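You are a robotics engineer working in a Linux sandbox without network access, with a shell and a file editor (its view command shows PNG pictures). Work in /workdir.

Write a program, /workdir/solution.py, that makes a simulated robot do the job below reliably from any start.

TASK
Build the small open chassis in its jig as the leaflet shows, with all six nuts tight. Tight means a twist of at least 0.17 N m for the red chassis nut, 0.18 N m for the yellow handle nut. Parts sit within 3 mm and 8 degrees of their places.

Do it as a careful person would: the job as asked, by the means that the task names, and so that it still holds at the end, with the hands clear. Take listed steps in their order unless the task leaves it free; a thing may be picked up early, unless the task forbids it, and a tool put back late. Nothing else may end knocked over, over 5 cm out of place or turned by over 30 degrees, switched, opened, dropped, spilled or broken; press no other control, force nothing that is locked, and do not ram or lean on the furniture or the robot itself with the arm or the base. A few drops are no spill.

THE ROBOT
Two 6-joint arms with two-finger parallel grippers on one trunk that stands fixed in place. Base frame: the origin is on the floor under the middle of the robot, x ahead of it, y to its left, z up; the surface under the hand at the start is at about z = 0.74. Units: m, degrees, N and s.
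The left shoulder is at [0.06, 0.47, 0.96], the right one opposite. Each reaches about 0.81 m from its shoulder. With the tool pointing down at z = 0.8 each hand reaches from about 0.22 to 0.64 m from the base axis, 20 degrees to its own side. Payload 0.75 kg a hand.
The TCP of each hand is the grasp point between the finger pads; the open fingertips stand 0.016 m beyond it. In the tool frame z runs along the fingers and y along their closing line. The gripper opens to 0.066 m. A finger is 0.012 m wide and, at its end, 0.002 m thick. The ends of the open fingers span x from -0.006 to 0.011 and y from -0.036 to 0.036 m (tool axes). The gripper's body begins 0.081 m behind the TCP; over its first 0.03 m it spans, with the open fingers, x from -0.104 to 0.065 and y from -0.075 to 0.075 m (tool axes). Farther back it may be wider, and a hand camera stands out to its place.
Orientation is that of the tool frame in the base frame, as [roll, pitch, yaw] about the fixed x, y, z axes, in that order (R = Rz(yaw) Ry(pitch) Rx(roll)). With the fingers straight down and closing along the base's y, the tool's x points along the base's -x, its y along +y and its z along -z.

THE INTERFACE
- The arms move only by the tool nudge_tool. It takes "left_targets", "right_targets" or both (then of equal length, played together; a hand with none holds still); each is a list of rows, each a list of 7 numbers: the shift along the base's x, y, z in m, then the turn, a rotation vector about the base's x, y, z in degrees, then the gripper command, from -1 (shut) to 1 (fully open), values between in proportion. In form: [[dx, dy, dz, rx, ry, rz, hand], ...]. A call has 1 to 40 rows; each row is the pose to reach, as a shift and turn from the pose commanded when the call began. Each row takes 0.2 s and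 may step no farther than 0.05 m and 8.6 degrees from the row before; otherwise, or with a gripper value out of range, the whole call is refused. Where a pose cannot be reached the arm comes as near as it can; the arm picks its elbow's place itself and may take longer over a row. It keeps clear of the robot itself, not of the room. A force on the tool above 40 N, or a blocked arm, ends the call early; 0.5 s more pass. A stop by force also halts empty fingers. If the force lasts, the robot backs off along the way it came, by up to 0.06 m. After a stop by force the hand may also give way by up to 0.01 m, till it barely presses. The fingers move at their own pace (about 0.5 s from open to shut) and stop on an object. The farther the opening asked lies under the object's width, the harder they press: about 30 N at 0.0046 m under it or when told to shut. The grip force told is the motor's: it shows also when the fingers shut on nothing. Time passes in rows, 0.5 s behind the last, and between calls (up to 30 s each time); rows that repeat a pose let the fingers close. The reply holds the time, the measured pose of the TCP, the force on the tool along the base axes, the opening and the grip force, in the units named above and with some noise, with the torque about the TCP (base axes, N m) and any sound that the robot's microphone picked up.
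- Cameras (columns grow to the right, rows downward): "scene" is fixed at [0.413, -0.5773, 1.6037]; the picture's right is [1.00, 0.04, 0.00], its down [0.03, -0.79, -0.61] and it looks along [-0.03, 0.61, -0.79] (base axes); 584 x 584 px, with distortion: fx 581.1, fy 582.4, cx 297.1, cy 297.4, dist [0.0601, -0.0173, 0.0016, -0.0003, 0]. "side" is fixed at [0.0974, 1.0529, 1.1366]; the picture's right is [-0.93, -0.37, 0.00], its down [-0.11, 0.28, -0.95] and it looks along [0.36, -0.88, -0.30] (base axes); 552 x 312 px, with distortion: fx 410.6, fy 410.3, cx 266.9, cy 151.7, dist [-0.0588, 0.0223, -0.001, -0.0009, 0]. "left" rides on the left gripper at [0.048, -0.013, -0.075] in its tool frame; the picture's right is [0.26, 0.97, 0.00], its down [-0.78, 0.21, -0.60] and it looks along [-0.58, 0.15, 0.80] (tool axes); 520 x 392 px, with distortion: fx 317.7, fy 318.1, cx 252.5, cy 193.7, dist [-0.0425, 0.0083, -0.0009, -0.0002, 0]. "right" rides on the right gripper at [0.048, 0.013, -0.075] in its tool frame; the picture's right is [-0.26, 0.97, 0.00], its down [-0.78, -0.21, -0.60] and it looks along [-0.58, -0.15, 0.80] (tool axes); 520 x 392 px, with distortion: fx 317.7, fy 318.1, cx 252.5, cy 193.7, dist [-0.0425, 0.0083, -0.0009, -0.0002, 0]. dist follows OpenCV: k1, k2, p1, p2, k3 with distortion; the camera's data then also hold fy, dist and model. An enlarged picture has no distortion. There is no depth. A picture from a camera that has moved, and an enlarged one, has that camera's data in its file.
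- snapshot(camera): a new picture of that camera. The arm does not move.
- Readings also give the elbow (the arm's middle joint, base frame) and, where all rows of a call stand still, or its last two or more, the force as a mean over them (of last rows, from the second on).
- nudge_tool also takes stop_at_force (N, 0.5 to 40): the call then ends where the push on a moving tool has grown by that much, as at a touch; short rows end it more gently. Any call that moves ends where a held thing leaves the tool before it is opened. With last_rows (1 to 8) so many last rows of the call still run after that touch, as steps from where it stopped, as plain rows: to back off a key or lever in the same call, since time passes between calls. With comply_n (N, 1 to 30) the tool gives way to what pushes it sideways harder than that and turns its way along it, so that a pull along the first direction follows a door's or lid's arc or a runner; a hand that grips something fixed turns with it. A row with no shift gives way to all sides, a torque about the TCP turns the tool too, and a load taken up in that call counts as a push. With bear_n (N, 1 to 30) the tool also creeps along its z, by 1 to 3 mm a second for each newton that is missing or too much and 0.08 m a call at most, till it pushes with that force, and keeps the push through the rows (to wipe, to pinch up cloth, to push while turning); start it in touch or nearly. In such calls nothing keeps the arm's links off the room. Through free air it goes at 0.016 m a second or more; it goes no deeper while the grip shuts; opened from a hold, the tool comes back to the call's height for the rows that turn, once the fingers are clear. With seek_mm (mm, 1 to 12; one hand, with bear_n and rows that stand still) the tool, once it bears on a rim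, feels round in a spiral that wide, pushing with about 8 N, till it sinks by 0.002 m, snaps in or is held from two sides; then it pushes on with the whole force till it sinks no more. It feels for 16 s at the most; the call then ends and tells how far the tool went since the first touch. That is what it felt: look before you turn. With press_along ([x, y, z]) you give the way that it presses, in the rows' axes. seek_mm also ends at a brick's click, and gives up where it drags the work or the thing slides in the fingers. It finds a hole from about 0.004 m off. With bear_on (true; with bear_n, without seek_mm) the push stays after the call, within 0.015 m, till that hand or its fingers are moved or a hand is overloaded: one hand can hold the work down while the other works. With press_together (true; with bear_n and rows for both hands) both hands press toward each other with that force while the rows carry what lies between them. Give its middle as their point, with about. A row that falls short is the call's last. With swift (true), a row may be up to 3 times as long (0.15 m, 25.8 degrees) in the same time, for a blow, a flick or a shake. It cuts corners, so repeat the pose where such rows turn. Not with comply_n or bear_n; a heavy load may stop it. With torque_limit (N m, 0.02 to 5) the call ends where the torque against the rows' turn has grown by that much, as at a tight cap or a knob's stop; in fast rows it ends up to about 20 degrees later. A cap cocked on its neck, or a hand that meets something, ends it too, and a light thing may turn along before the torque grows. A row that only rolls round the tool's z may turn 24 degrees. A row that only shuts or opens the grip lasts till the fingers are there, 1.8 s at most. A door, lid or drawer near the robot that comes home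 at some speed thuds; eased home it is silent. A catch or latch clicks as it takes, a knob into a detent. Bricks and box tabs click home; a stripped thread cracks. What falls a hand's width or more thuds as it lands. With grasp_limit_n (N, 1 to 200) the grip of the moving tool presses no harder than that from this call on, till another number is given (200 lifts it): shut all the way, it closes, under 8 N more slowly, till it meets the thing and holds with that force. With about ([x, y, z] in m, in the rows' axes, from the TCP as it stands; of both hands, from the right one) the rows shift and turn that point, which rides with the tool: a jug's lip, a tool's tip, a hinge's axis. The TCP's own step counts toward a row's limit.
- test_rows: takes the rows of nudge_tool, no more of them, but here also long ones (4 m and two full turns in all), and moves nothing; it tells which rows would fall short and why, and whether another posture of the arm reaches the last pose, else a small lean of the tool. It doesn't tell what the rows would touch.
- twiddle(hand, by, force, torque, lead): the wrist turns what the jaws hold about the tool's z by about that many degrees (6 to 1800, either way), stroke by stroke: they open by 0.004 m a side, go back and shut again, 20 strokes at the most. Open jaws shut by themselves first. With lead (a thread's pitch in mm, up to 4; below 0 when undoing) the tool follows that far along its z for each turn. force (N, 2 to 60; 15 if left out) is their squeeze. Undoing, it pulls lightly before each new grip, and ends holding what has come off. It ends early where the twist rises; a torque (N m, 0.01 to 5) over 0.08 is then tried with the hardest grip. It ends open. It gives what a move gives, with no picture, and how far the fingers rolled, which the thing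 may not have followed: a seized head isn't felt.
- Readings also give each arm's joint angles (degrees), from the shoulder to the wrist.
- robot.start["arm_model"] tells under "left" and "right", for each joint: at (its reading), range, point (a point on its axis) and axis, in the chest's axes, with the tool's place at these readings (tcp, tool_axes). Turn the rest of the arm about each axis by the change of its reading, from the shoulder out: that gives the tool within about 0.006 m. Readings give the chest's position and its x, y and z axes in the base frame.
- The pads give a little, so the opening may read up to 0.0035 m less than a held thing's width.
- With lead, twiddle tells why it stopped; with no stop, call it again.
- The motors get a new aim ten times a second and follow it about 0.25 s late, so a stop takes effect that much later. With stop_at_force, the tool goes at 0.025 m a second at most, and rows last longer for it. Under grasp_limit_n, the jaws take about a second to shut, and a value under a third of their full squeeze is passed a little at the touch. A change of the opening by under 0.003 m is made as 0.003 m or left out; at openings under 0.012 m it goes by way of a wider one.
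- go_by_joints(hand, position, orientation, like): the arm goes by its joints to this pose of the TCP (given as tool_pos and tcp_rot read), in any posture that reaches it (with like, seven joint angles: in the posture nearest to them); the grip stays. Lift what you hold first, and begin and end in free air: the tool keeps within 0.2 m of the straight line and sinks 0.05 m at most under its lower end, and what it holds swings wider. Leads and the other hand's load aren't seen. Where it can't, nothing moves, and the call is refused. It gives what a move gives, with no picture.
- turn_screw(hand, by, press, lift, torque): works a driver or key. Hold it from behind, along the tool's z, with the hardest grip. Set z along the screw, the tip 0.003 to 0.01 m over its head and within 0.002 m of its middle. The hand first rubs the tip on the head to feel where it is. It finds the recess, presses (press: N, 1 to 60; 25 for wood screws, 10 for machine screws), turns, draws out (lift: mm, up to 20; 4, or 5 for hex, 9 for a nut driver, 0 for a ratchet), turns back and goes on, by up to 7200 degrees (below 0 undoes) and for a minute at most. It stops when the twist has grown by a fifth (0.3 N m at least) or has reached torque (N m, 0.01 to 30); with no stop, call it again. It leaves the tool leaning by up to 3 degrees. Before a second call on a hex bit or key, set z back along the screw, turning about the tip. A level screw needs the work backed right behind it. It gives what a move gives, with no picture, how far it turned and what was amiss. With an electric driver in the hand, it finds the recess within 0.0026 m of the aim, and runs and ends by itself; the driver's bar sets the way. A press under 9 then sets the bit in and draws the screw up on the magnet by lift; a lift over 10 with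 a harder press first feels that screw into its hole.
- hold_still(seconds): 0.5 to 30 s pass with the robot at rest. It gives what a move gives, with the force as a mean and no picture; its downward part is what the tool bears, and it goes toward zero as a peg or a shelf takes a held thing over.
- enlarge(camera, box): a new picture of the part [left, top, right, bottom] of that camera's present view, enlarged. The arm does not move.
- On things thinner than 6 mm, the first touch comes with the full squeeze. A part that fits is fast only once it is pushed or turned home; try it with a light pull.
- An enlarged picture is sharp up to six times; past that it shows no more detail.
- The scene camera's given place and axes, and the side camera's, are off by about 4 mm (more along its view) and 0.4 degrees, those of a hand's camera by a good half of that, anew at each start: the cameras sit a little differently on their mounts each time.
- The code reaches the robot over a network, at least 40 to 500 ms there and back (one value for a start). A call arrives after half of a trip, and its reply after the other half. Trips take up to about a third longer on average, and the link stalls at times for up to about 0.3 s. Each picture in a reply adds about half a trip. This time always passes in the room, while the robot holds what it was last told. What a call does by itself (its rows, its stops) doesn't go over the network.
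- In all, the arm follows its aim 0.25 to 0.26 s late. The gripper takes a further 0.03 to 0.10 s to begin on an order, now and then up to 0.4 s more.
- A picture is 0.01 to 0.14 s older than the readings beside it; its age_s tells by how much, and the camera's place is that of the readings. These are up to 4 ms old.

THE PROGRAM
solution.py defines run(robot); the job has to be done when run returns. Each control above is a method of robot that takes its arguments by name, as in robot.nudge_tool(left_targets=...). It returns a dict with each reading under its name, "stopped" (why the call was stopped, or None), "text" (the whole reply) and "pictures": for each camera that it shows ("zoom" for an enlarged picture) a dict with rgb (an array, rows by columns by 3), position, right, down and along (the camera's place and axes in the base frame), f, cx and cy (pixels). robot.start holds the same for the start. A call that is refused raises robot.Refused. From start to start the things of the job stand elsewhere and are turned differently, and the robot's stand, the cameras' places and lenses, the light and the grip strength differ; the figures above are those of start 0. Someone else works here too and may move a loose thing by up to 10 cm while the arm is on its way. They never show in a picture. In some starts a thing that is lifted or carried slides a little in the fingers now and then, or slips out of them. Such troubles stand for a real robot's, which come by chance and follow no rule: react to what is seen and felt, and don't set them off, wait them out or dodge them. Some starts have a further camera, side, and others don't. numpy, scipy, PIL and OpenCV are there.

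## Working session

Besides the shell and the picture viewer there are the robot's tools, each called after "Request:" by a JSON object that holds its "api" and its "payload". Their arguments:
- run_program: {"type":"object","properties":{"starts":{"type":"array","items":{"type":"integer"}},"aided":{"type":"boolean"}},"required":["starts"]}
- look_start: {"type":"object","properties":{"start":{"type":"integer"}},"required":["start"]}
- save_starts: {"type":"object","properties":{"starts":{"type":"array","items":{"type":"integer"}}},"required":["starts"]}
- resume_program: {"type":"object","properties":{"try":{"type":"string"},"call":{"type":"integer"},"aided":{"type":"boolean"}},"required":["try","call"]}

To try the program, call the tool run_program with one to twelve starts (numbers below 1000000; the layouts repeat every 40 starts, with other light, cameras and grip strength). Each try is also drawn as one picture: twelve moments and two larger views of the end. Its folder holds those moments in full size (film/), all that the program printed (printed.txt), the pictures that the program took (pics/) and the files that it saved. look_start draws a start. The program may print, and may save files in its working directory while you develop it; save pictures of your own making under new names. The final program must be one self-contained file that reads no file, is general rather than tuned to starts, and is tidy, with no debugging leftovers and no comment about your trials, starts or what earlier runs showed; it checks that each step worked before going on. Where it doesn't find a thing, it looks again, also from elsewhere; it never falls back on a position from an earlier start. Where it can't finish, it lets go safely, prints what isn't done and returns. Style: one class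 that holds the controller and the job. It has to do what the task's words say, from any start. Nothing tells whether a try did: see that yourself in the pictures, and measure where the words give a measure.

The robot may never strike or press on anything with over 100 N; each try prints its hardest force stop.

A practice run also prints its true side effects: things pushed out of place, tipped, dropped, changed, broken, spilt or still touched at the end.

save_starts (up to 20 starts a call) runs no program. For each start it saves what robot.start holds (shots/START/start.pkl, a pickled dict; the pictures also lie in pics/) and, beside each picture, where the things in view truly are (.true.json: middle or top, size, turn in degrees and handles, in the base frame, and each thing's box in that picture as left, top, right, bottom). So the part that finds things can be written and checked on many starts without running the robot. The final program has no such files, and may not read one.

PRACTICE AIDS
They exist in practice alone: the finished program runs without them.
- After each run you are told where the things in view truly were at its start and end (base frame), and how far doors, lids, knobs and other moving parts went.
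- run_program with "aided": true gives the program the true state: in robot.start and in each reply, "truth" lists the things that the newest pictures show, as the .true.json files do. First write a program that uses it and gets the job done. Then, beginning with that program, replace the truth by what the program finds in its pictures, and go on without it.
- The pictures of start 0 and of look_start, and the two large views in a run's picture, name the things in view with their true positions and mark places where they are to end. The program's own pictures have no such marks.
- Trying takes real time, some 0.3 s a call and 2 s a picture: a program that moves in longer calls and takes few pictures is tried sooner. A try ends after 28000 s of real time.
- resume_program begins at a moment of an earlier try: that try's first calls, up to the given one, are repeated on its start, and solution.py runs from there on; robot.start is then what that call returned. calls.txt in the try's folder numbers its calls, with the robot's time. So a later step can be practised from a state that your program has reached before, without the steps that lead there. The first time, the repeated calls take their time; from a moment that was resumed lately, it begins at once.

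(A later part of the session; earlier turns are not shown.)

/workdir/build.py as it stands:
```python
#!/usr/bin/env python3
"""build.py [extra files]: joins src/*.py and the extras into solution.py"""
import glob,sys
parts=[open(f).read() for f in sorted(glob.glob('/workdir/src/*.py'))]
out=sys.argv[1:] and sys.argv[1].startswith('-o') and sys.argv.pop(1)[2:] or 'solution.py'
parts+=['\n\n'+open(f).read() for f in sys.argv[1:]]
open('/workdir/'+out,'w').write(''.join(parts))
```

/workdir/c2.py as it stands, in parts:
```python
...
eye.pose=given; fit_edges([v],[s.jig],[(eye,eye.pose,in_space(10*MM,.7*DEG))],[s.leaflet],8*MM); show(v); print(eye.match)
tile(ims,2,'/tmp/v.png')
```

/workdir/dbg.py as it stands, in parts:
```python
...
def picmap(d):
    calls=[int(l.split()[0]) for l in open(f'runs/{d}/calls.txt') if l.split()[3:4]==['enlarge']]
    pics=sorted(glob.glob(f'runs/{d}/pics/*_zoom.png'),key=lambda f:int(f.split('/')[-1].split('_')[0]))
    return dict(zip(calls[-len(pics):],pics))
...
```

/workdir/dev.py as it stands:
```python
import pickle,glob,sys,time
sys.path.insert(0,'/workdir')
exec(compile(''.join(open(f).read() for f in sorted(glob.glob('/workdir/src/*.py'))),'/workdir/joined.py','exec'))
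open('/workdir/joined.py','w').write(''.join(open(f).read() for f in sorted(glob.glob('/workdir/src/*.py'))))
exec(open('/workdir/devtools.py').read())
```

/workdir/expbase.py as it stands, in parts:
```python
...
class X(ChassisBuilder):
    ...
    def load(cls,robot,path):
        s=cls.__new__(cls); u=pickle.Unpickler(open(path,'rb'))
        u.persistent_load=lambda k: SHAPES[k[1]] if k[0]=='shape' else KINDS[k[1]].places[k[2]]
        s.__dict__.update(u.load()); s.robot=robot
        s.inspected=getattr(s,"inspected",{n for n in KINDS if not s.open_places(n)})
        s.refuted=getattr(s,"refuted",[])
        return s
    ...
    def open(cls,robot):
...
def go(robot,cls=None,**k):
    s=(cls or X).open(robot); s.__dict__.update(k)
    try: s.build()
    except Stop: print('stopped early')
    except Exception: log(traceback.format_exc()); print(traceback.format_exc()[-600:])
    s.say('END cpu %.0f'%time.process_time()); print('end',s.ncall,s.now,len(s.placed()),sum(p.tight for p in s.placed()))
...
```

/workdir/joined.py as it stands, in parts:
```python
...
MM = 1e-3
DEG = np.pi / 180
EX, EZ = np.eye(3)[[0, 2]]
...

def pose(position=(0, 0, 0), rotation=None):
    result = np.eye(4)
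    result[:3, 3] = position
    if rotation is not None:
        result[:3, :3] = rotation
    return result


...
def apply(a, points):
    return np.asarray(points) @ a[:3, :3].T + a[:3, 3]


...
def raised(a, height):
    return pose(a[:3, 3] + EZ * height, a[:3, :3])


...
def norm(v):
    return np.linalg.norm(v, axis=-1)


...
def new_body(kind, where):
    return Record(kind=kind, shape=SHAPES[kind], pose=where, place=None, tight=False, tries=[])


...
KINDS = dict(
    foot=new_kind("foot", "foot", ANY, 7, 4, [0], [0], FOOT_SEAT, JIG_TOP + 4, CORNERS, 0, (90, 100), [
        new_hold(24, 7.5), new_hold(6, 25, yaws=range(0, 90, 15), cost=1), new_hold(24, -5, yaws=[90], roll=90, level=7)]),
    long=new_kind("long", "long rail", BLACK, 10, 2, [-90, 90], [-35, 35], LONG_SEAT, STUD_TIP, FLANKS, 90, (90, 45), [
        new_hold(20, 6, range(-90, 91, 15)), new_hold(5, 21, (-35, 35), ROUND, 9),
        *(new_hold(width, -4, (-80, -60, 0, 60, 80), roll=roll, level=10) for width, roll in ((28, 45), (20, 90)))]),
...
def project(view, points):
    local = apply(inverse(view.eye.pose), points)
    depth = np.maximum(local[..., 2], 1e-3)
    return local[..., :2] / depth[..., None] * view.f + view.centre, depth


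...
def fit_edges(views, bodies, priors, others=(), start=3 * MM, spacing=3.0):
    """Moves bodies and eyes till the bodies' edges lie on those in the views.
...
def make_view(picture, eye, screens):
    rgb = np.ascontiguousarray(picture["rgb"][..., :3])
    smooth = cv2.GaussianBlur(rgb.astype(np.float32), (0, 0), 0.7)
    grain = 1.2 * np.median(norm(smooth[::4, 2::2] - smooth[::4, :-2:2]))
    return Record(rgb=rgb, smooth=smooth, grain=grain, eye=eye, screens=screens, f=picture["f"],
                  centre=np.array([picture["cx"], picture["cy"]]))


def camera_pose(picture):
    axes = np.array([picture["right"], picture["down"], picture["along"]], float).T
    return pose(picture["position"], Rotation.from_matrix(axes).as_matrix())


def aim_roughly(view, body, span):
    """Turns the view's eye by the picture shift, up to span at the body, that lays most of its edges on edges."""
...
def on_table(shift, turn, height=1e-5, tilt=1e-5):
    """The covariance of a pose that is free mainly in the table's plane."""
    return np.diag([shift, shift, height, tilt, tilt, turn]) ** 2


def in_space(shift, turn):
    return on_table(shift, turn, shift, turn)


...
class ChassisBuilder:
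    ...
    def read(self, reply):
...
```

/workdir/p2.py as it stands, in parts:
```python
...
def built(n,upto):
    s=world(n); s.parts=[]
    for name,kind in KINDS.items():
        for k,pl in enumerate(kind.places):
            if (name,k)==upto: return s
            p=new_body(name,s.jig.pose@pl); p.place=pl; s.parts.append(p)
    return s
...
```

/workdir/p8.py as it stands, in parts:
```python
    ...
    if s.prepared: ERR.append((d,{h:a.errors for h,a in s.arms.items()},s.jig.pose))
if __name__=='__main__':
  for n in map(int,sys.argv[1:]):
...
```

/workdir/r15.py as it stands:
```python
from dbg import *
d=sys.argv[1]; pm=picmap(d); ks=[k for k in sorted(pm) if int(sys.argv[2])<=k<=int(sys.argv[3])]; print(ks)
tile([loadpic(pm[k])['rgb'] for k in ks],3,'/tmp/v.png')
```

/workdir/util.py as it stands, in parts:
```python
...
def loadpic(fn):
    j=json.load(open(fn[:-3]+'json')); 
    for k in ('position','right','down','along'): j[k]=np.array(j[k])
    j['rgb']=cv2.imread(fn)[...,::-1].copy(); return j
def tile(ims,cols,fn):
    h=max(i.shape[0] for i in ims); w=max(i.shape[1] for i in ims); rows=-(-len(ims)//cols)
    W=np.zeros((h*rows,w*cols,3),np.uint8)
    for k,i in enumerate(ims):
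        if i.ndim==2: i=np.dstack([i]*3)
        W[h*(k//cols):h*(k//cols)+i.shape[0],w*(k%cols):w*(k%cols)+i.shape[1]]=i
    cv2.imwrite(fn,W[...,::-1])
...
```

```bash
cd /workdir && cat > z1.py <<'E'
from dbg import *
J={208:(.43,0),211:(.48,.05),216:(.43,.1),218:(.43,.05),32:(.43,.05),33:(.48,-.05),34:(.43,0),35:(.48,.05),36:(.48,0),37:(.43,.15),38:(.48,.05),39:(.53,0)}
def cam(j):
    p=np.array(j['position']); return 'scene' if p[2]>1.4 else 'side' if abs(p[1])>0.8 else 'hand'
def series(k,jig,name,place):
    pm=picmap(f'042_start{k}'); out=[]
    for c,f in sorted(pm.items()):
        j=json.load(open(f[:-3]+'json'))
        if cam(j)=='hand': continue
        v=Record(eye=Record(pose=camera_pose(j)),f=j['f'],centre=np.array([j['cx'],j['cy']]))
        px,z=project(v,apply(jig.pose@place,EZ*8*MM)); size=np.array([584,584] if cam(j)=='scene' else [552,312])
        if j['f']>1500 and norm(px-size/2)*z/j['f']<0.028: out.append((c,cam(j),f))
    return out
def height(jig,name,place,files):
    names=list(KINDS); built=[new_body(n,jig.pose@p) for n in names[:names.index(name)] for p in KINDS[n].places]
    best=[]
    for h in (0,3,6):
        views=[]; nut=new_body(name,raised(jig.pose@place,h*MM))
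        for f in files:
            p=loadpic(f); v=make_view(p,Record(pose=camera_pose(p)),[]); views.append(v)
            aim_roughly(v,built[-1] if name=='yellow' else nut,0.025)
        pri=[(v.eye,v.eye.pose,in_space(3*MM,0.3*DEG)) for v in views]+[(b,b.pose,on_table(0.5*MM,0.6*DEG)) for b in built]+[(nut,nut.pose,on_table(MM,DEG,3*MM,0.3*DEG))]
        sets=fit_edges(views,[jig,nut]+built,pri,[],3*MM)
        best.append((nut.match,(nut.pose-jig.pose@place)[2,3]/MM,np.sqrt(nut.covariance[2,2])/MM,[round(float(v.eye.match),2) for v in views],views,nut))
    return max(best,key=lambda b:b[0])
if __name__=='__main__':
  ims=[]
  for k in J:
    jig=new_body('jig',pose([*J[k],0.74]))
    for place in KINDS['yellow'].places:
        s=series(k,jig,'yellow',place); last=[x for x in s if x[0]>s[-1][0]-2]
        m,h,sd,e,views,nut=height(jig,'yellow',place,[x[2] for x in last])
        print(k,[x[:2] for x in last],'match %.2f height %.2f +- %.2f'%(m,h,sd),e,flush=True)
        v=views[-1]; px,z=project(v,nut.pose[:3,3]); r=int(0.028*v.f/z)
        im=cv2.resize(cv2.getRectSubPix(v.rgb,(2*r,2*r),tuple(map(float,px))),(200,200),interpolation=cv2.INTER_CUBIC)
        cv2.putText(im,f'{k}',(3,15),0,0.5,(255,0,255),1); ims.append(im)
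  tile(ims,6,'/tmp/v.png')
E
OMP_NUM_THREADS=1 python3 z1.py
```

```text
208 [(1607, 'scene'), (1608, 'side')] match 0.74 height 0.13 +- 0.06 [0.68, 0.71]
208 [(1757, 'scene')] match 0.74 height 6.61 +- 0.62 [0.31]
211 [(2113, 'scene'), (2114, 'side')] match 0.48 height 0.52 +- 0.17 [0.48, 0.36]
211 [(1945, 'scene'), (1946, 'side')] match 0.67 height 0.21 +- 0.10 [0.61, 0.7]
216 [(1927, 'scene'), (1928, 'side')] match 0.59 height 0.08 +- 0.16 [0.42, 0.62]
216 [(1716, 'scene'), (1717, 'side')] match 0.27 height 0.41 +- 0.17 [0.07, 0.63]
218 [(1950, 'scene'), (1951, 'side')] match 0.63 height 0.28 +- 0.07 [0.54, 0.65]
218 [(1793, 'scene'), (1794, 'side')] match 0.69 height 0.31 +- 0.08 [0.66, 0.68]
32 [(1939, 'scene'), (1940, 'side')] match 0.74 height 0.28 +- 0.12 [0.69, 0.63]
32 [(1944, 'side')] match 0.60 height 0.11 +- 0.35 [0.68]
33 [(1903, 'scene')] match 0.72 height 0.82 +- 1.00 [0.67]
33 [(2041, 'scene')] match 0.09 height -3.52 +- 1.29 [0.1]
34 [(1722, 'scene'), (1723, 'side')] match 0.73 height 0.47 +- 0.09 [0.64, 0.65]
34 [(1868, 'side')] match 0.72 height 1.01 +- 0.44 [0.66]
35 [(2103, 'scene'), (2104, 'side')] match 0.72 height 0.06 +- 0.08 [0.66, 0.58]
35 [(2108, 'side')] match 0.75 height 0.46 +- 0.34 [0.7]
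36 [(1916, 'scene'), (1917, 'side')] match 0.50 height 2.49 +- 0.08 [0.36, 0.61]
36 [(2229, 'scene')] match 0.74 height 9.51 +- 0.65 [0.35]
37 [(1671, 'scene'), (1672, 'side')] match 0.70 height -0.23 +- 0.11 [0.43, 0.61]
37 [(1491, 'scene'), (1492, 'side')] match 0.39 height 0.47 +- 0.12 [0.11, 0.7]
38 [(2043, 'scene'), (2044, 'side')] match 0.61 height 0.40 +- 0.10 [0.67, 0.63]
38 [(1879, 'scene'), (1880, 'side')] match 0.70 height 0.19 +- 0.07 [0.63, 0.66]
39 [(2091, 'scene'), (2092, 'side')] match 0.74 height 0.37 +- 0.14 [0.63, 0.68]
39 [(2395, 'scene'), (2396, 'side')] match 0.67 height 0.44 +- 0.11 [0.6, 0.68]
```

```bash
cd /workdir && cat > z2.py <<'E'
from z1 import *
ims=[]
for k in J:
    jig=new_body('jig',pose([*J[k],0.74])); pm=picmap(f'042_start{k}'); cs=sorted(pm)
    js={c:json.load(open(pm[c][:-3]+'json')) for c in cs}
    built=[new_body(n,jig.pose@p) for n in list(KINDS)[:-1] for p in KINDS[n].places]
    nuts=[new_body('yellow',raised(jig.pose@p,2*MM)) for p in KINDS['yellow'].places]
    final=[c for c in cs if c>cs[-1]-2]; views=[]; eyes={}
    for c in final:
        p=loadpic(pm[c]); best=None
        for body in (jig,built[-1],built[-4],*nuts):
            v=make_view(p,Record(pose=camera_pose(p)),[]); aim_roughly(v,body,0.03)
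            fit_edges([v],[jig]+built,[(v.eye,v.eye.pose,in_space(8*MM,0.5*DEG))],nuts,4*MM)
            if best is None or v.eye.match>best.eye.match: best=v
        views.append(best); eyes[cam(js[c])]=best.eye
    def pri(bs): return [(e,e.pose,in_space(MM,0.05*DEG)) for e in eyes.values()]+[(b,b.pose,on_table(0.5*MM,0.6*DEG)) for b in built]+[(n,n.pose,on_table(0.7*MM,DEG,3*MM,0.3*DEG)) for n in bs]
    fit_edges(views,[jig]+built+nuts,pri(nuts),[],3*MM)
    txt=f'{k} final eyes '+str([round(float(v.eye.match),2) for v in views])
    for n,place in zip(nuts,KINDS['yellow'].places):
        txt+=' | m %.2f %s +-%.2f'%(n.match,f1((n.pose-jig.pose@place)[:3,3]/MM),np.sqrt(n.covariance[2,2])/MM)
        v=views[-1]; px,z=project(v,n.pose[:3,3]); r=int(0.028*v.f/z)
        im=cv2.resize(cv2.getRectSubPix(v.rgb,(2*r,2*r),tuple(map(float,px))),(200,200),interpolation=cv2.INTER_CUBIC)
        cv2.putText(im,f'{k}',(3,15),0,0.5,(255,0,255),1); ims.append(im)
    print(txt,flush=True)
tile(ims,6,'/tmp/v.png')
E
OMP_NUM_THREADS=1 python3 z2.py
```

```text
208 final eyes [0.69, 0.71] | m 0.76 [-0.5 0.1 0.2] +-0.06 | m 0.75 [0.4 0.3 0.3] +-0.07
211 final eyes [0.71, 0.48] | m 0.53 [0.1 0.0 0.1] +-0.22 | m 0.50 [0.5 -0.4 0.1] +-0.20
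216 final eyes [0.7, 0.63] | m 0.74 [0.5 0.1 0.4] +-0.13 | m 0.73 [-0.6 -0.6 0.3] +-0.12
218 final eyes [0.67, 0.67] | m 0.74 [0.2 0.5 0.2] +-0.07 | m 0.74 [0.5 -0.3 0.3] +-0.08
32 final eyes [0.7, 0.69] | m 0.76 [-0.1 -0.0 0.3] +-0.12 | m 0.69 [0.3 -0.5 0.1] +-0.11
33 final eyes [0.67, 0.69] | m 0.75 [-0.5 -0.5 0.1] +-0.08 | m 0.75 [0.5 -0.3 0.4] +-0.09
34 final eyes [0.7, 0.68] | m 0.75 [-0.5 -0.5 0.3] +-0.08 | m 0.75 [0.5 0.5 0.2] +-0.07
35 final eyes [0.69, 0.7] | m 0.76 [-0.2 0.8 0.3] +-0.07 | m 0.77 [0.5 0.3 0.3] +-0.06
36 final eyes [0.71, 0.66] | m 0.75 [-0.3 -0.3 0.2] +-0.05 | m 0.72 [0.5 -0.5 0.4] +-0.06
37 final eyes [0.69, 0.7] | m 0.75 [-0.2 -0.3 0.3] +-0.10 | m 0.75 [-0.4 0.6 0.2] +-0.09
38 final eyes [0.69, 0.65] | m 0.70 [0.3 0.1 0.3] +-0.08 | m 0.73 [0.3 0.5 0.2] +-0.06
39 final eyes [0.68, 0.69] | m 0.75 [-0.2 -0.2 0.4] +-0.12 | m 0.75 [0.0 0.2 0.3] +-0.10
```

View /tmp/v.png

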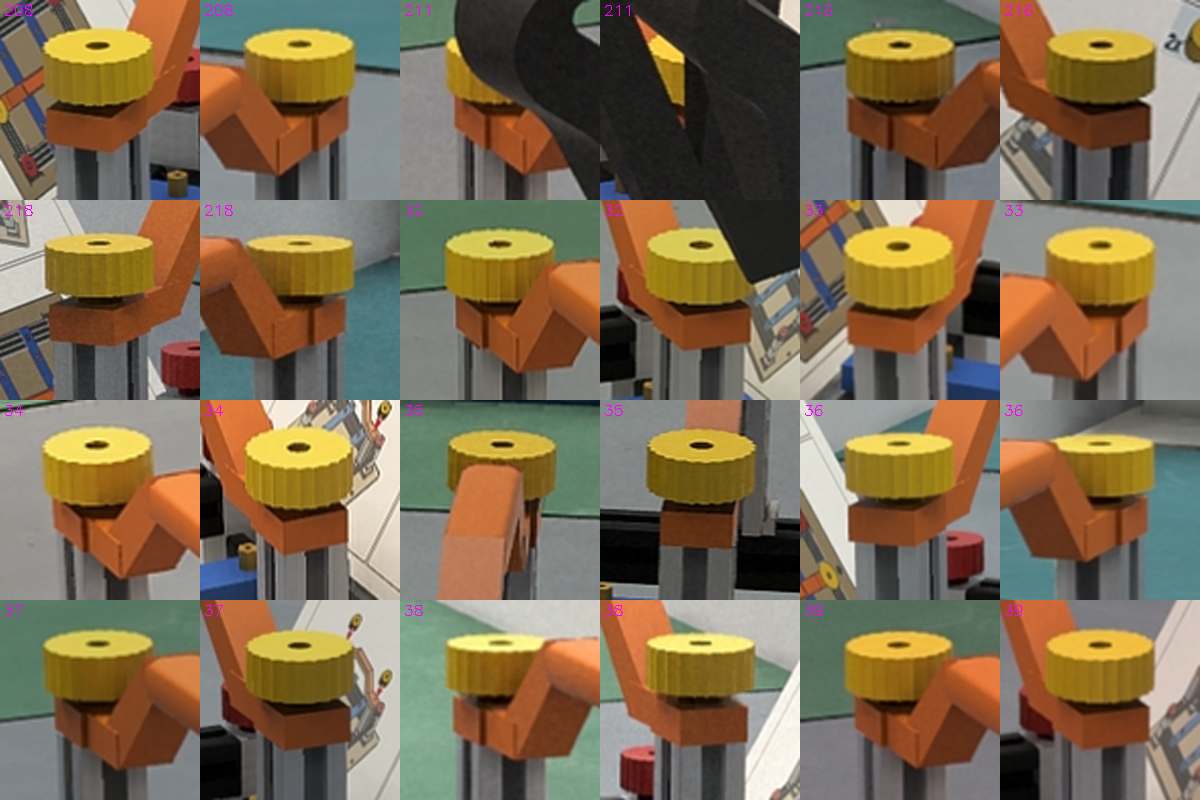

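```bash
cd /workdir && cat > z3.py <<'E'
from z1 import *
def final_fit(k):
    jig=new_body('jig',pose([*J[k],0.74])); pm=picmap(f'042_start{k}'); cs=sorted(pm)
    js={c:json.load(open(pm[c][:-3]+'json')) for c in cs}
    built=[new_body(n,jig.pose@p) for n in KINDS if n!='red' for p in KINDS[n].places]
    nuts=[new_body('red',raised(jig.pose@p,2*MM)) for p in KINDS['red'].places]
    views=[]; eyes={}
    for c in [c for c in cs if c>cs[-1]-2]:
        p=loadpic(pm[c]); best=None
        for body in (jig,*built[-6:]):
            v=make_view(p,Record(pose=camera_pose(p)),[]); aim_roughly(v,body,0.03)
            fit_edges([v],[jig]+built,[(v.eye,v.eye.pose,in_space(8*MM,0.5*DEG))],nuts,4*MM)
            if best is None or v.eye.match>best.eye.match: best=v
        views.append(best); eyes[cam(js[c])]=best.eye
    pri=[(e,e.pose,in_space(MM,0.05*DEG)) for e in eyes.values()]+[(b,b.pose,on_table(0.5*MM,0.6*DEG)) for b in built]+[(n,n.pose,on_table(0.5*MM,DEG,3*MM,0.3*DEG)) for n in nuts]
    fit_edges(views,[jig]+built+nuts,pri,[],3*MM)
    return jig,nuts,eyes,pm,js
if __name__=='__main__':
  for k in J:
    jig,nuts,eyes,pm,js=final_fit(k)
    print(k,' | '.join('m %.2f h %.1f +-%.1f'%(n.match,(n.pose-jig.pose@p)[2,3]/MM,np.sqrt(n.covariance[2,2])/MM) for n,p in zip(nuts,KINDS['red'].places)),flush=True)
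E
cat > z4.py <<'E'
from z3 import *
k=216; jig,_,eyes,pm,js=final_fit(k); T={int(l.split()[0]):float(l.split()[1]) for l in open(f'runs/042_start{k}/calls.txt') if l.split()[0].isdigit()}
names=list(KINDS)
for name,place,t0,t1 in (('red',KINDS['red'].places[1],700,1400),('yellow',KINDS['yellow'].places[1],2450,3330)):
    built=[new_body(n,jig.pose@p) for n in names[:names.index(name)] for p in KINDS[n].places]; out=[]
    for c in sorted(pm):
        if t0<T[c]<t1 and cam(js[c])=='side':
            v=make_view(loadpic(pm[c]),Record(pose=eyes['side'].pose),[]); best=[]
            for h in (0,3,6):
                nut=new_body(name,raised(jig.pose@place,h*MM)); fit_edges([v],[nut],[(nut,nut.pose,on_table(0.5*MM,DEG,3*MM,0.3*DEG))],built,2*MM); best.append(nut)
            nut=max(best,key=lambda n:n.match); out.append('%d@%.0f:%.1f(%.2f)'%(c,T[c],(nut.pose-jig.pose@place)[2,3]/MM,nut.match))
    print(name,' '.join(out))
E
export OMP_NUM_THREADS=1; python3 z3.py > /tmp/a.txt & python3 z4.py; wait; cat /tmp/a.txt
```

```text
red 416@702:-0.7(0.14) 420@713:7.4(0.13) 437@749:8.7(0.16) 442@753:2.2(0.17) 446@756:10.5(0.65) 450@759:6.3(0.66) 455@764:6.3(0.71) 462@787:6.3(0.71) 469@798:6.4(0.47) 536@930:4.4(0.47) 603@1061:2.4(0.44) 670@1192:0.5(0.45) 677@1202:0.4(0.46) 695@1226:0.4(0.74) 713@1267:0.5(0.73) 718@1271:0.5(0.72) 726@1279:0.5(0.72) 730@1282:0.5(0.72) 735@1286:0.5(0.73) 741@1311:0.5(0.73) 748@1328:0.5(0.74) 759@1355:0.5(0.73) 770@1383:0.5(0.74)
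yellow 1368@2482:-3.9(0.13) 1372@2485:-4.0(0.13) 1376@2488:-3.9(0.13) 1380@2492:-4.0(0.13) 1384@2498:-3.7(0.13) 1389@2503:-3.8(0.13) 1392@2514:-3.8(0.14) 1409@2550:1.9(0.12) 1423@2565:-4.3(0.13) 1434@2576:1.8(0.18) 1438@2580:-3.7(0.12) 1443@2585:-3.7(0.12) 1446@2595:-3.9(0.13) 1462@2623:-4.0(0.12) 1468@2629:9.7(0.15) 1472@2633:7.7(0.54) 1476@2636:6.0(0.56) 1481@2641:6.1(0.73) 1488@2665:6.1(0.71) 1495@2677:6.1(0.48) 1562@2810:4.1(0.49) 1629@2944:2.1(0.47) 1692@3070:0.2(0.50) 1717@3104:0.1(0.74) 1735@3145:0.0(0.00) 1757@3191:-0.2(0.74) 1761@3193:-0.2(0.74) 1779@3213:-0.2(0.75) 1783@3215:-0.2(0.74) 1788@3221:-0.1(0.75) 1792@3225:-0.2(0.75) 1799@3242:-0.1(0.75) 1810@3270:-0.1(0.74) 1821@3297:-0.1(0.74) 1832@3325:-0.1(0.74)
208 m 0.75 h -0.0 +-0.1 | m 0.74 h 0.0 +-0.1 | m 0.76 h -0.1 +-0.1 | m 0.76 h -0.0 +-0.1
211 m 0.55 h 0.5 +-0.6 | m 0.41 h 0.5 +-0.7 | m 0.74 h 0.1 +-0.1 | m 0.73 h -0.0 +-0.1
216 m 0.71 h -0.1 +-0.1 | m 0.72 h 0.0 +-0.1 | m 0.65 h 0.2 +-0.1 | m 0.71 h 0.2 +-0.1
218 m 0.70 h 0.0 +-0.1 | m 0.74 h 0.1 +-0.1 | m 0.73 h 0.0 +-0.1 | m 0.74 h -0.0 +-0.1
32 m 0.66 h 0.3 +-0.3 | m 0.73 h 0.1 +-0.1 | m 0.74 h -0.1 +-0.1 | m 0.73 h -0.1 +-0.1
33 m 0.71 h -0.1 +-0.1 | m 0.67 h 0.1 +-0.5 | m 0.76 h -0.2 +-0.1 | m 0.71 h -0.0 +-0.1
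34 m 0.64 h 0.2 +-0.3 | m 0.75 h 0.0 +-0.1 | m 0.76 h -0.1 +-0.1 | m 0.76 h -0.0 +-0.1
35 m 0.76 h -0.0 +-0.1 | m 0.69 h -0.0 +-0.1 | m 0.75 h -0.0 +-0.1 | m 0.74 h -0.1 +-0.1
36 m 0.75 h -0.0 +-0.1 | m 0.75 h 0.1 +-0.1 | m 0.75 h -0.0 +-0.1 | m 0.75 h 0.0 +-0.1
37 m 0.68 h 0.0 +-0.3 | m 0.72 h 0.1 +-0.1 | m 0.73 h -0.1 +-0.1 | m 0.72 h -0.0 +-0.1
38 m 0.74 h -0.0 +-0.1 | m 0.73 h -0.0 +-0.1 | m 0.75 h -0.0 +-0.1 | m 0.76 h -0.0 +-0.1
39 m 0.71 h 0.2 +-0.3 | m 0.74 h 0.0 +-0.1 | m 0.75 h -0.1 +-0.1 | m 0.71 h -0.1 +-0.1
```

```bash
cd /workdir && python3 - <<'E'
L=[l.split() for l in open('runs/042_start216/calls.txt') if l.split()[0].isdigit()]
p=None; out=[]
for l in L:
    if 1796<=int(l[0]): out.append(f"{l[0]}:{l[3][0]}{float(l[1])-p:.1f}")
    p=float(l[1])
print(' '.join(out))
E
sed -i "s/for name,place,t0,t1 in .*/for name,place,t0,t1 in (('yellow',KINDS['yellow'].places[0],3200,3600),*(('red',KINDS['red'].places[i],1260,2100) for i in (0,2,3))):/; s/out.append(\(.*\))$/out+=[\1]*(nut.match>0.35 and 1 or 0)/" z4.py; OMP_NUM_THREADS=1 python3 z4.py; OMP_NUM_THREADS=1 python3 r15.py 042_start216 1830 1928
```

```text
1796:n5.1 1797:e0.2 1798:e0.3 1799:e0.4 1800:n2.0 1801:n5.2 1802:n1.1 1803:n5.2 1804:n1.5 1805:n5.2 1806:n1.3 1807:n5.1 1808:e0.2 1809:e0.4 1810:e0.3 1811:n2.1 1812:n5.1 1813:n1.1 1814:n5.2 1815:n1.5 1816:n5.2 1817:n1.1 1818:n5.2 1819:e0.2 1820:e0.4 1821:e0.3 1822:n2.1 1823:n5.1 1824:n1.2 1825:n5.1 1826:n1.6 1827:n5.1 1828:n1.2 1829:n5.2 1830:e0.2 1831:e0.3 1832:e0.4 1833:n2.0 1834:n5.7 1835:n1.1 1836:n5.2 1837:e0.2 1838:e0.3 1839:e0.4 1840:n1.8 1841:n1.3 1842:n1.4 1843:n1.3 1844:n1.4 1845:n1.3 1846:n2.8 1847:n1.5 1848:n1.4 1849:n1.3 1850:n1.3 1851:n1.2 1852:n1.7 1853:e0.3 1854:e0.3 1855:e0.3 1856:h1.8 1857:n8.4 1858:n1.4 1859:e0.2 1860:e0.3 1861:e0.4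 1862:n6.4 1863:n1.4 1864:e0.2 1865:e0.4 1866:e0.3 1867:n2.7 1868:n6.9 1869:n8.9 1870:n4.8 1871:n8.7 1872:n4.7 1873:e0.2 1874:e0.4 1875:e0.3 1876:n1.9 1877:n1.4 1878:n1.4 1879:n1.3 1880:n1.4 1881:n1.3 1882:n2.7 1883:n1.5 1884:n1.4 1885:n1.4 1886:n1.3 1887:n1.2 1888:n1.7 1889:e0.3 1890:e0.3 1891:e0.4 1892:h1.9 1893:n8.5 1894:n1.3 1895:e0.2 1896:e0.4 1897:e0.3 1898:n7.4 1899:n1.4 1900:e0.2 1901:e0.3 1902:e0.4 1903:n2.8 1904:n6.9 1905:n8.8 1906:n4.7 1907:n8.8 1908:n4.8 1909:e0.2 1910:e0.3 1911:e0.3 1912:n2.0 1913:n1.4 1914:n1.3 1915:n1.4 1916:n1.3 1917:n1.4 1918:n2.8 1919:n1.5 1920:n1.4 1921:n1.3 1922:n1.3 1923:n1.4 1924:n1.1 1925:n1.7 1926:e0.2 1927:e0.4 1928:e0.3 1929:n9.7 1930:n1.9 1931:e0.2 1932:e0.4 1933:h1.6
yellow 1788@3221:6.3(0.72) 1792@3225:6.3(0.71) 1799@3242:6.2(0.42) 1810@3270:4.4(0.44) 1821@3297:2.7(0.44) 1832@3325:1.0(0.44) 1839@3340:0.3(0.45) 1855@3360:0.4(0.72) 1861@3373:0.7(0.72) 1866@3381:0.4(0.71) 1875@3419:0.3(0.40) 1891@3440:0.4(0.72) 1897@3452:0.7(0.72) 1902@3462:0.4(0.72) 1911@3500:0.3(0.37) 1928@3522:0.4(0.72) 1932@3534:0.4(0.72)
red 945@1668:6.0(0.69) 949@1675:6.0(0.69) 1041@1844:0.0(0.72) 1059@1892:0.0(0.64) 1063@1894:0.1(0.63) 1067@1898:0.1(0.64) 1071@1901:0.1(0.69) 1076@1906:0.1(0.57) 1081@1927:0.1(0.71) 1088@1944:0.1(0.71) 1099@1972:0.1(0.71) 1110@2000:0.1(0.71) 1121@2027:0.2(0.71) 1128@2042:0.2(0.71) 1139@2065:0.3(0.68) 1144@2077:0.2(0.71)
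red 1067@1898:8.2(0.51) 1071@1901:6.4(0.55) 1076@1906:6.2(0.71) 1081@1927:6.2(0.64) 1088@1944:6.2(0.43) 1099@1972:4.5(0.43) 1110@2000:2.7(0.41) 1121@2027:1.0(0.36) 1128@2042:0.3(0.38) 1139@2065:0.5(0.57) 1144@2077:0.2(0.56)
red 741@1311:6.4(0.73) 748@1328:6.3(0.50) 759@1355:4.6(0.56) 770@1383:2.9(0.54) 781@1411:1.3(0.52) 834@1481:0.6(0.74) 841@1492:0.7(0.72) 907@1632:0.2(0.75) 912@1636:0.2(0.75) 932@1658:0.2(0.75) 936@1661:0.3(0.75) 940@1664:0.2(0.75) 945@1668:0.3(0.75) 949@1675:0.3(0.75) 956@1692:0.3(0.75) 967@1720:0.3(0.75) 978@1747:0.3(0.75) 989@1775:0.2(0.75) 1041@1844:0.2(0.75) 1081@1927:0.3(0.74) 1088@1944:0.3(0.75) 1099@1972:0.2(0.75) 1110@2000:0.3(0.75) 1121@2027:0.3(0.75) 1128@2042:0.3(0.75) 1139@2065:0.5(0.73) 1144@2077:0.3(0.75)
[1830, 1831, 1832, 1837, 1838, 1839, 1853, 1854, 1855, 1859, 1860, 1861, 1864, 1865, 1866, 1873, 1874, 1875, 1889, 1890, 1891, 1895, 1896, 1897, 1900, 1901, 1902, 1909, 1910, 1911, 1926, 1927, 1928]
```

```bash
cd /workdir && OMP_NUM_THREADS=1 python3 r15.py 042_start216 1837 1855
```

```text
[1837, 1838, 1839, 1853, 1854, 1855]
```

View /tmp/v.png

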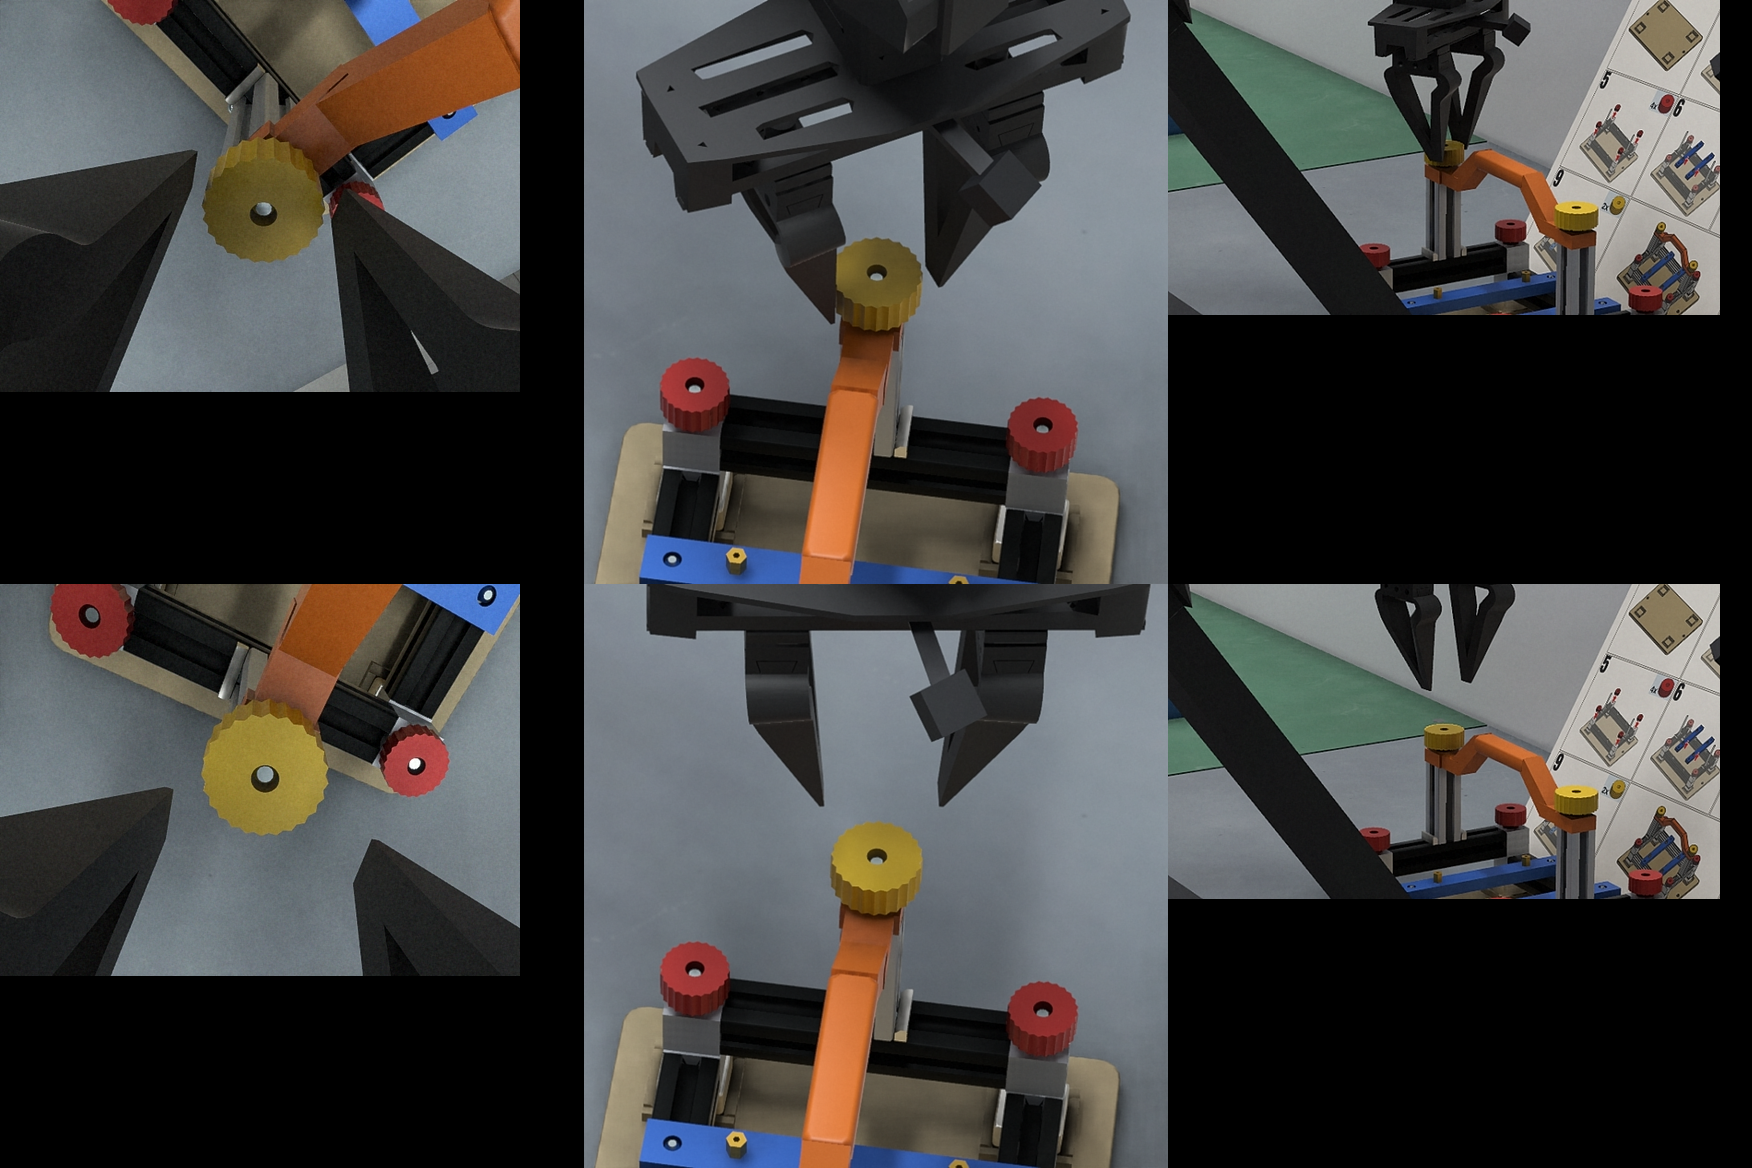

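```bash
cd /workdir && cat > z5.py <<'E'
from z3 import *
k=216; jig,_,eyes,pm,js=final_fit(k); place=KINDS['yellow'].places[0]
built=[new_body(n,jig.pose@p) for n in list(KINDS)[:-1] for p in KINDS[n].places]
for c in (1820,1831,1838,1854,1865,1890,1901,1927,1931):
    v=make_view(loadpic(pm[c]),Record(pose=eyes['scene'].pose),[])
    nut=new_body('yellow',jig.pose@place); fit_edges([v],[nut],[(nut,nut.pose,on_table(0.5*MM,DEG,3*MM,0.3*DEG))],built,2*MM)
    a=np.arange(190,350,0.5)*DEG; ph=0
    for z in (7,9,11,13):
        P=nut.pose[:3,3]+np.c_[14.6*np.cos(a),14.6*np.sin(a),z+0*a]*MM
        g=cv2.remap(v.smooth,project(v,P)[0][None].astype(np.float32),None,cv2.INTER_LINEAR)[0].sum(-1)
        ph=ph+((g-g.mean())*np.hanning(len(a))*np.exp(24j*a)).sum()
    print(c,'knurl phase %.1f deg'%(np.angle(ph)/24/DEG),'amp %.0f'%abs(ph))
E
OMP_NUM_THREADS=1 python3 z5.py; python3 - <<'E'
import glob,re,numpy as np
R=[]
for f in sorted(glob.glob('/workdir/runs/041_*/log.txt')):
    L=open(f).read().split('\n'); out=[]
    for i,l in enumerate(L):
        if 'PULLED True' in l:
            j=i-1
            while 'measured' not in L[j]: j-=1
            felt=[re.findall(r'([\d.]+)/(-?\d+)(\(?)',x) for x in L[j:i] if 'felt' in x]
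            felt=sum(felt,[]); fr=[int(t) for g,t,p in felt if not p]; gr=[int(t) for g,t,p in felt if p]
            out.append(max(gr)-max(fr)); R.append((max(gr)-max(fr),max(gr)-np.mean(fr)))
    print(f.split('/')[-2],out)
R=np.array(R); print(len(R),np.sort(R[:,0])[:12],np.sort(R[:,1])[:12].round(),np.median(R,0))
E
```

```text
1820 knurl phase -1.5 deg amp 5369
1831 knurl phase -1.4 deg amp 5181
1838 knurl phase -4.4 deg amp 4639
1854 knurl phase -6.9 deg amp 2728
1865 knurl phase -6.9 deg amp 3308
1890 knurl phase 7.5 deg amp 3481
1901 knurl phase 7.2 deg amp 2732
1927 knurl phase 3.0 deg amp 2968
1931 knurl phase 1.8 deg amp 1075
041_start100 [34, 34, 26, 20, 30, 31]
041_start102 [31, 32, 35, 37, 31, 36]
041_start62 [31, 33, 30, 31, 32, 33]
041_start63 [37, 30, 30, 32, 33, 32]
041_start64 [34, 35, 31, 38, 31, 31]
041_start65 [33, 30, 30, 32, 33, 35]
041_start66 [35, 40, 31, 33, 31, 32]
041_start67 [34, 31, 29, 34, 38, 31]
041_start68 [30, 32, 32, 35, 36, 30]
041_start69 [30, 29, 33, 40, 46, 30]
041_start70 [33, 31, 28, 35, 32, 29]
041_start71 [29, 36, 42, 30, 29, 35]
72 [20. 26. 28. 29. 29. 29. 29. 29. 30. 30. 30. 30.] [29. 30. 31. 32. 32. 33. 33. 33. 33. 33. 33. 33.] [32.  36.5]
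```

```bash
cd /workdir && for d in shots/*; do ls $d/pics | grep -q side || echo "no side: $d"; done; grep -l "side" e1*.py exp*.py; for f in runs/0[2-4]*/log.txt; do n=$(grep -c "eyes \[[0-9.]*, [0-9.]*, [0-9.]*\]" $f); m=$(grep -c "eyes \[[0-9.]*, [0-9.]*\]" $f); [ $m -gt $n ] && echo "$f two-camera fits $m: $(tail -1 ${f%log.txt}printed.txt | cut -c1-80)"; done; cat e11.py e12.py | head -30
```

```text
exp7.py
exp8.py
runs/020_start0/log.txt two-camera fits 7: 
def run(robot):
    go(robot,MAXSET=5,until='red')
def pad_tools(centre,lean,yaws):
    return np.array([pose(centre+EZ*0.011-t@(FINGERTIP-EZ*4*MM),t) for t in (tool_turn(y,lean) for y in yaws)])
def truth(s,nut):
    r=s.robot.enlarge(camera='scene',box=s.window('scene',s.eyes['scene'],nut.pose[None,:3,3],0.03)); s.ncall+=1
    t=[t for t in r.get('truth',[]) if isinstance(t,dict) and 'nut' in t.get('name','') and norm(np.array(t['centre'][:2])-nut.pose[:2,3])<0.02]
    return (t[0]['yaw'],t[0]['centre'][2]) if t else None
def go_to(s,a,c,lean,y0,y1,gap=None,**k):
    path=[s.joints_to(a,t) for t in pad_tools(c,lean,np.linspace(y0,y1,int(abs(y1-y0)/(7.5*DEG))+2)[1:])]
    try: s.follow(a,path+path[-1:],gap,**k); st=''
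    except RuntimeError as e: st=str(e)[:90]
    d=difference(a.tool@pose(FINGERTIP),s.tool_at(a,path[-1])@pose(FINGERTIP))*U6
    return f'y {y1/DEG:.0f} gap {a.gap*1e3:.1f} sq {a.squeeze:.0f} off {f1(d[[0,1,2,5]])} l6 {(a.aim-a.q)[5]/DEG:.1f} Tz {a.torque[2]:.2f} {st}'
def trial(s,nut,a,lean,y0,span,free):
    seat=s.jig.pose@nut.place; c=np.r_[nut.pose[:2,3],seat[2,3]]; ym=y0-span/2; G=0.033
    def over(y):
        s.move(a,raised(a.tool,0.004),step=0.004); s.measure(a,nut,seat); s.move(a,pad_tools(c,lean,[y])[0],step=0.01)
    def back(y,y2=y0):
        s.set_gap(a,G); go_to(s,a,c,lean,y,y2); s.measure(a,nut,seat); s.move(a,pad_tools(c,lean,[y2])[0],step=0.01)
    s.park(s.other(a)); s.travel(a,s.joints_to(a,raised(pad_tools(nut.pose[:3,3],lean,[ym])[0],0.025)),G); s.measure(a,nut,seat)
    s.move(a,pad_tools(nut.pose[:3,3],lean,[ym])[0],step=0.008); go_to(s,a,nut.pose[:3,3],lean,ym,y0)
    while free and nut.pose[2,3]-seat[2,3]>1.5*MM:
        p=nut.pose[:3,3]-EZ*MM
        s.say('RUN',go_to(s,a,p,lean,y0,y0-315*DEG,0,grasp_limit_n=12)); go_to(s,a,p,lean,y0-315*DEG,y0,G); s.measure(a,nut,seat); s.say(truth(s,nut))
    def steps(grip,y0,n,d,stop=None):
        s.set_gap(a,0,rows=3,grasp_limit_n=grip); g0=a.gap; s.say('GRIP',grip,'%.1f'%(g0*1e3),truth(s,nut)); y=y0; after=99
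        for k in range(n):
            r=go_to(s,a,c-EZ*MM,lean,y,y-d); y-=d; s.say('  ',r,truth(s,nut) if after<99 or k%3==0 or stop is None else '')
            if stop and after==99 and a.gap>g0+0.4*MM: after=stop
```

```bash
cd /workdir && tail -22 expbase.py; cat > e19.py <<'E'
class NoSide(X):
    def __init__(s,robot):
        super().__init__(robot); s.eyes.pop('side',None); s.lenses.pop('side',None)
def run(robot):
    go(robot,NoSide,MAXSET=20,TMAX=6500)
E
python3 build.py devtools.py expbase.py e19.py && cd /tmp && OMP_NUM_THREADS=1 python3 - <<'E'
import importlib.util,pickle
s=importlib.util.spec_from_file_location('sol','/workdir/solution.py'); m=importlib.util.module_from_spec(s); s.loader.exec_module(m)
m.X.save=False
x=m.NoSide.open(m.Record(start=pickle.load(open('/workdir/shots/10/start.pkl','rb')))); print(list(x.eyes),list(x.lenses),type(x))
E
```

```text
    except Stop: print('stopped early')
    except Exception: log(traceback.format_exc()); print(traceback.format_exc()[-600:])
    s.say('END cpu %.0f'%time.process_time()); print('end',s.ncall,s.now,len(s.placed()),sum(p.tight for p in s.placed()))
def _meeting(s,g):
    m=ChassisBuilder.meeting(s,g); s.say('MEETING',m and ('%.1f'%m.cost,f1(m.source.posture/DEG),f1(s.joints_to(m.arm,m.take)/DEG),f1(apply(m.grasp,FINGERTIP)*1e3))); return m
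def _sight_part(s,a,part,doubt):
    t=a.tool; ChassisBuilder.sight_part(s,a,part,doubt); s.say('  sighted',s.rel(a.tool,t))
def _close_in(s,a,tool,tol):
    n,t=s.ncall,a.tool
    try: ChassisBuilder.close_in(s,a,tool,tol)
    finally:
        if s.ncall>n: s.felt=s.felt+[f'C{s.ncall-n}'+f1((t-tool)[:3,3]*1e3).replace(' ',',')]
X.meeting,X.sight_part,X.close_in=_meeting,_sight_part,_close_in
def _inspect(s,name):
    g=globals(); old=g['agreement']; out=[]
    def spy(*a,**k): r=old(*a,**k); out.append('%.2f'%r); return r
    g['agreement']=spy
    try: ChassisBuilder.inspect(s,name)
    finally: g['agreement']=old; s.say('INSPECT',name,len(s.eyes),*out)
def _wriggle(s,*a):
    s.flush(); ChassisBuilder.wriggle(s,*a); s.say('    wriggled')
X.inspect,X.wriggle=_inspect,_wriggle
['scene'] ['scene', 'right', 'left'] <class 'sol.NoSide'>
```

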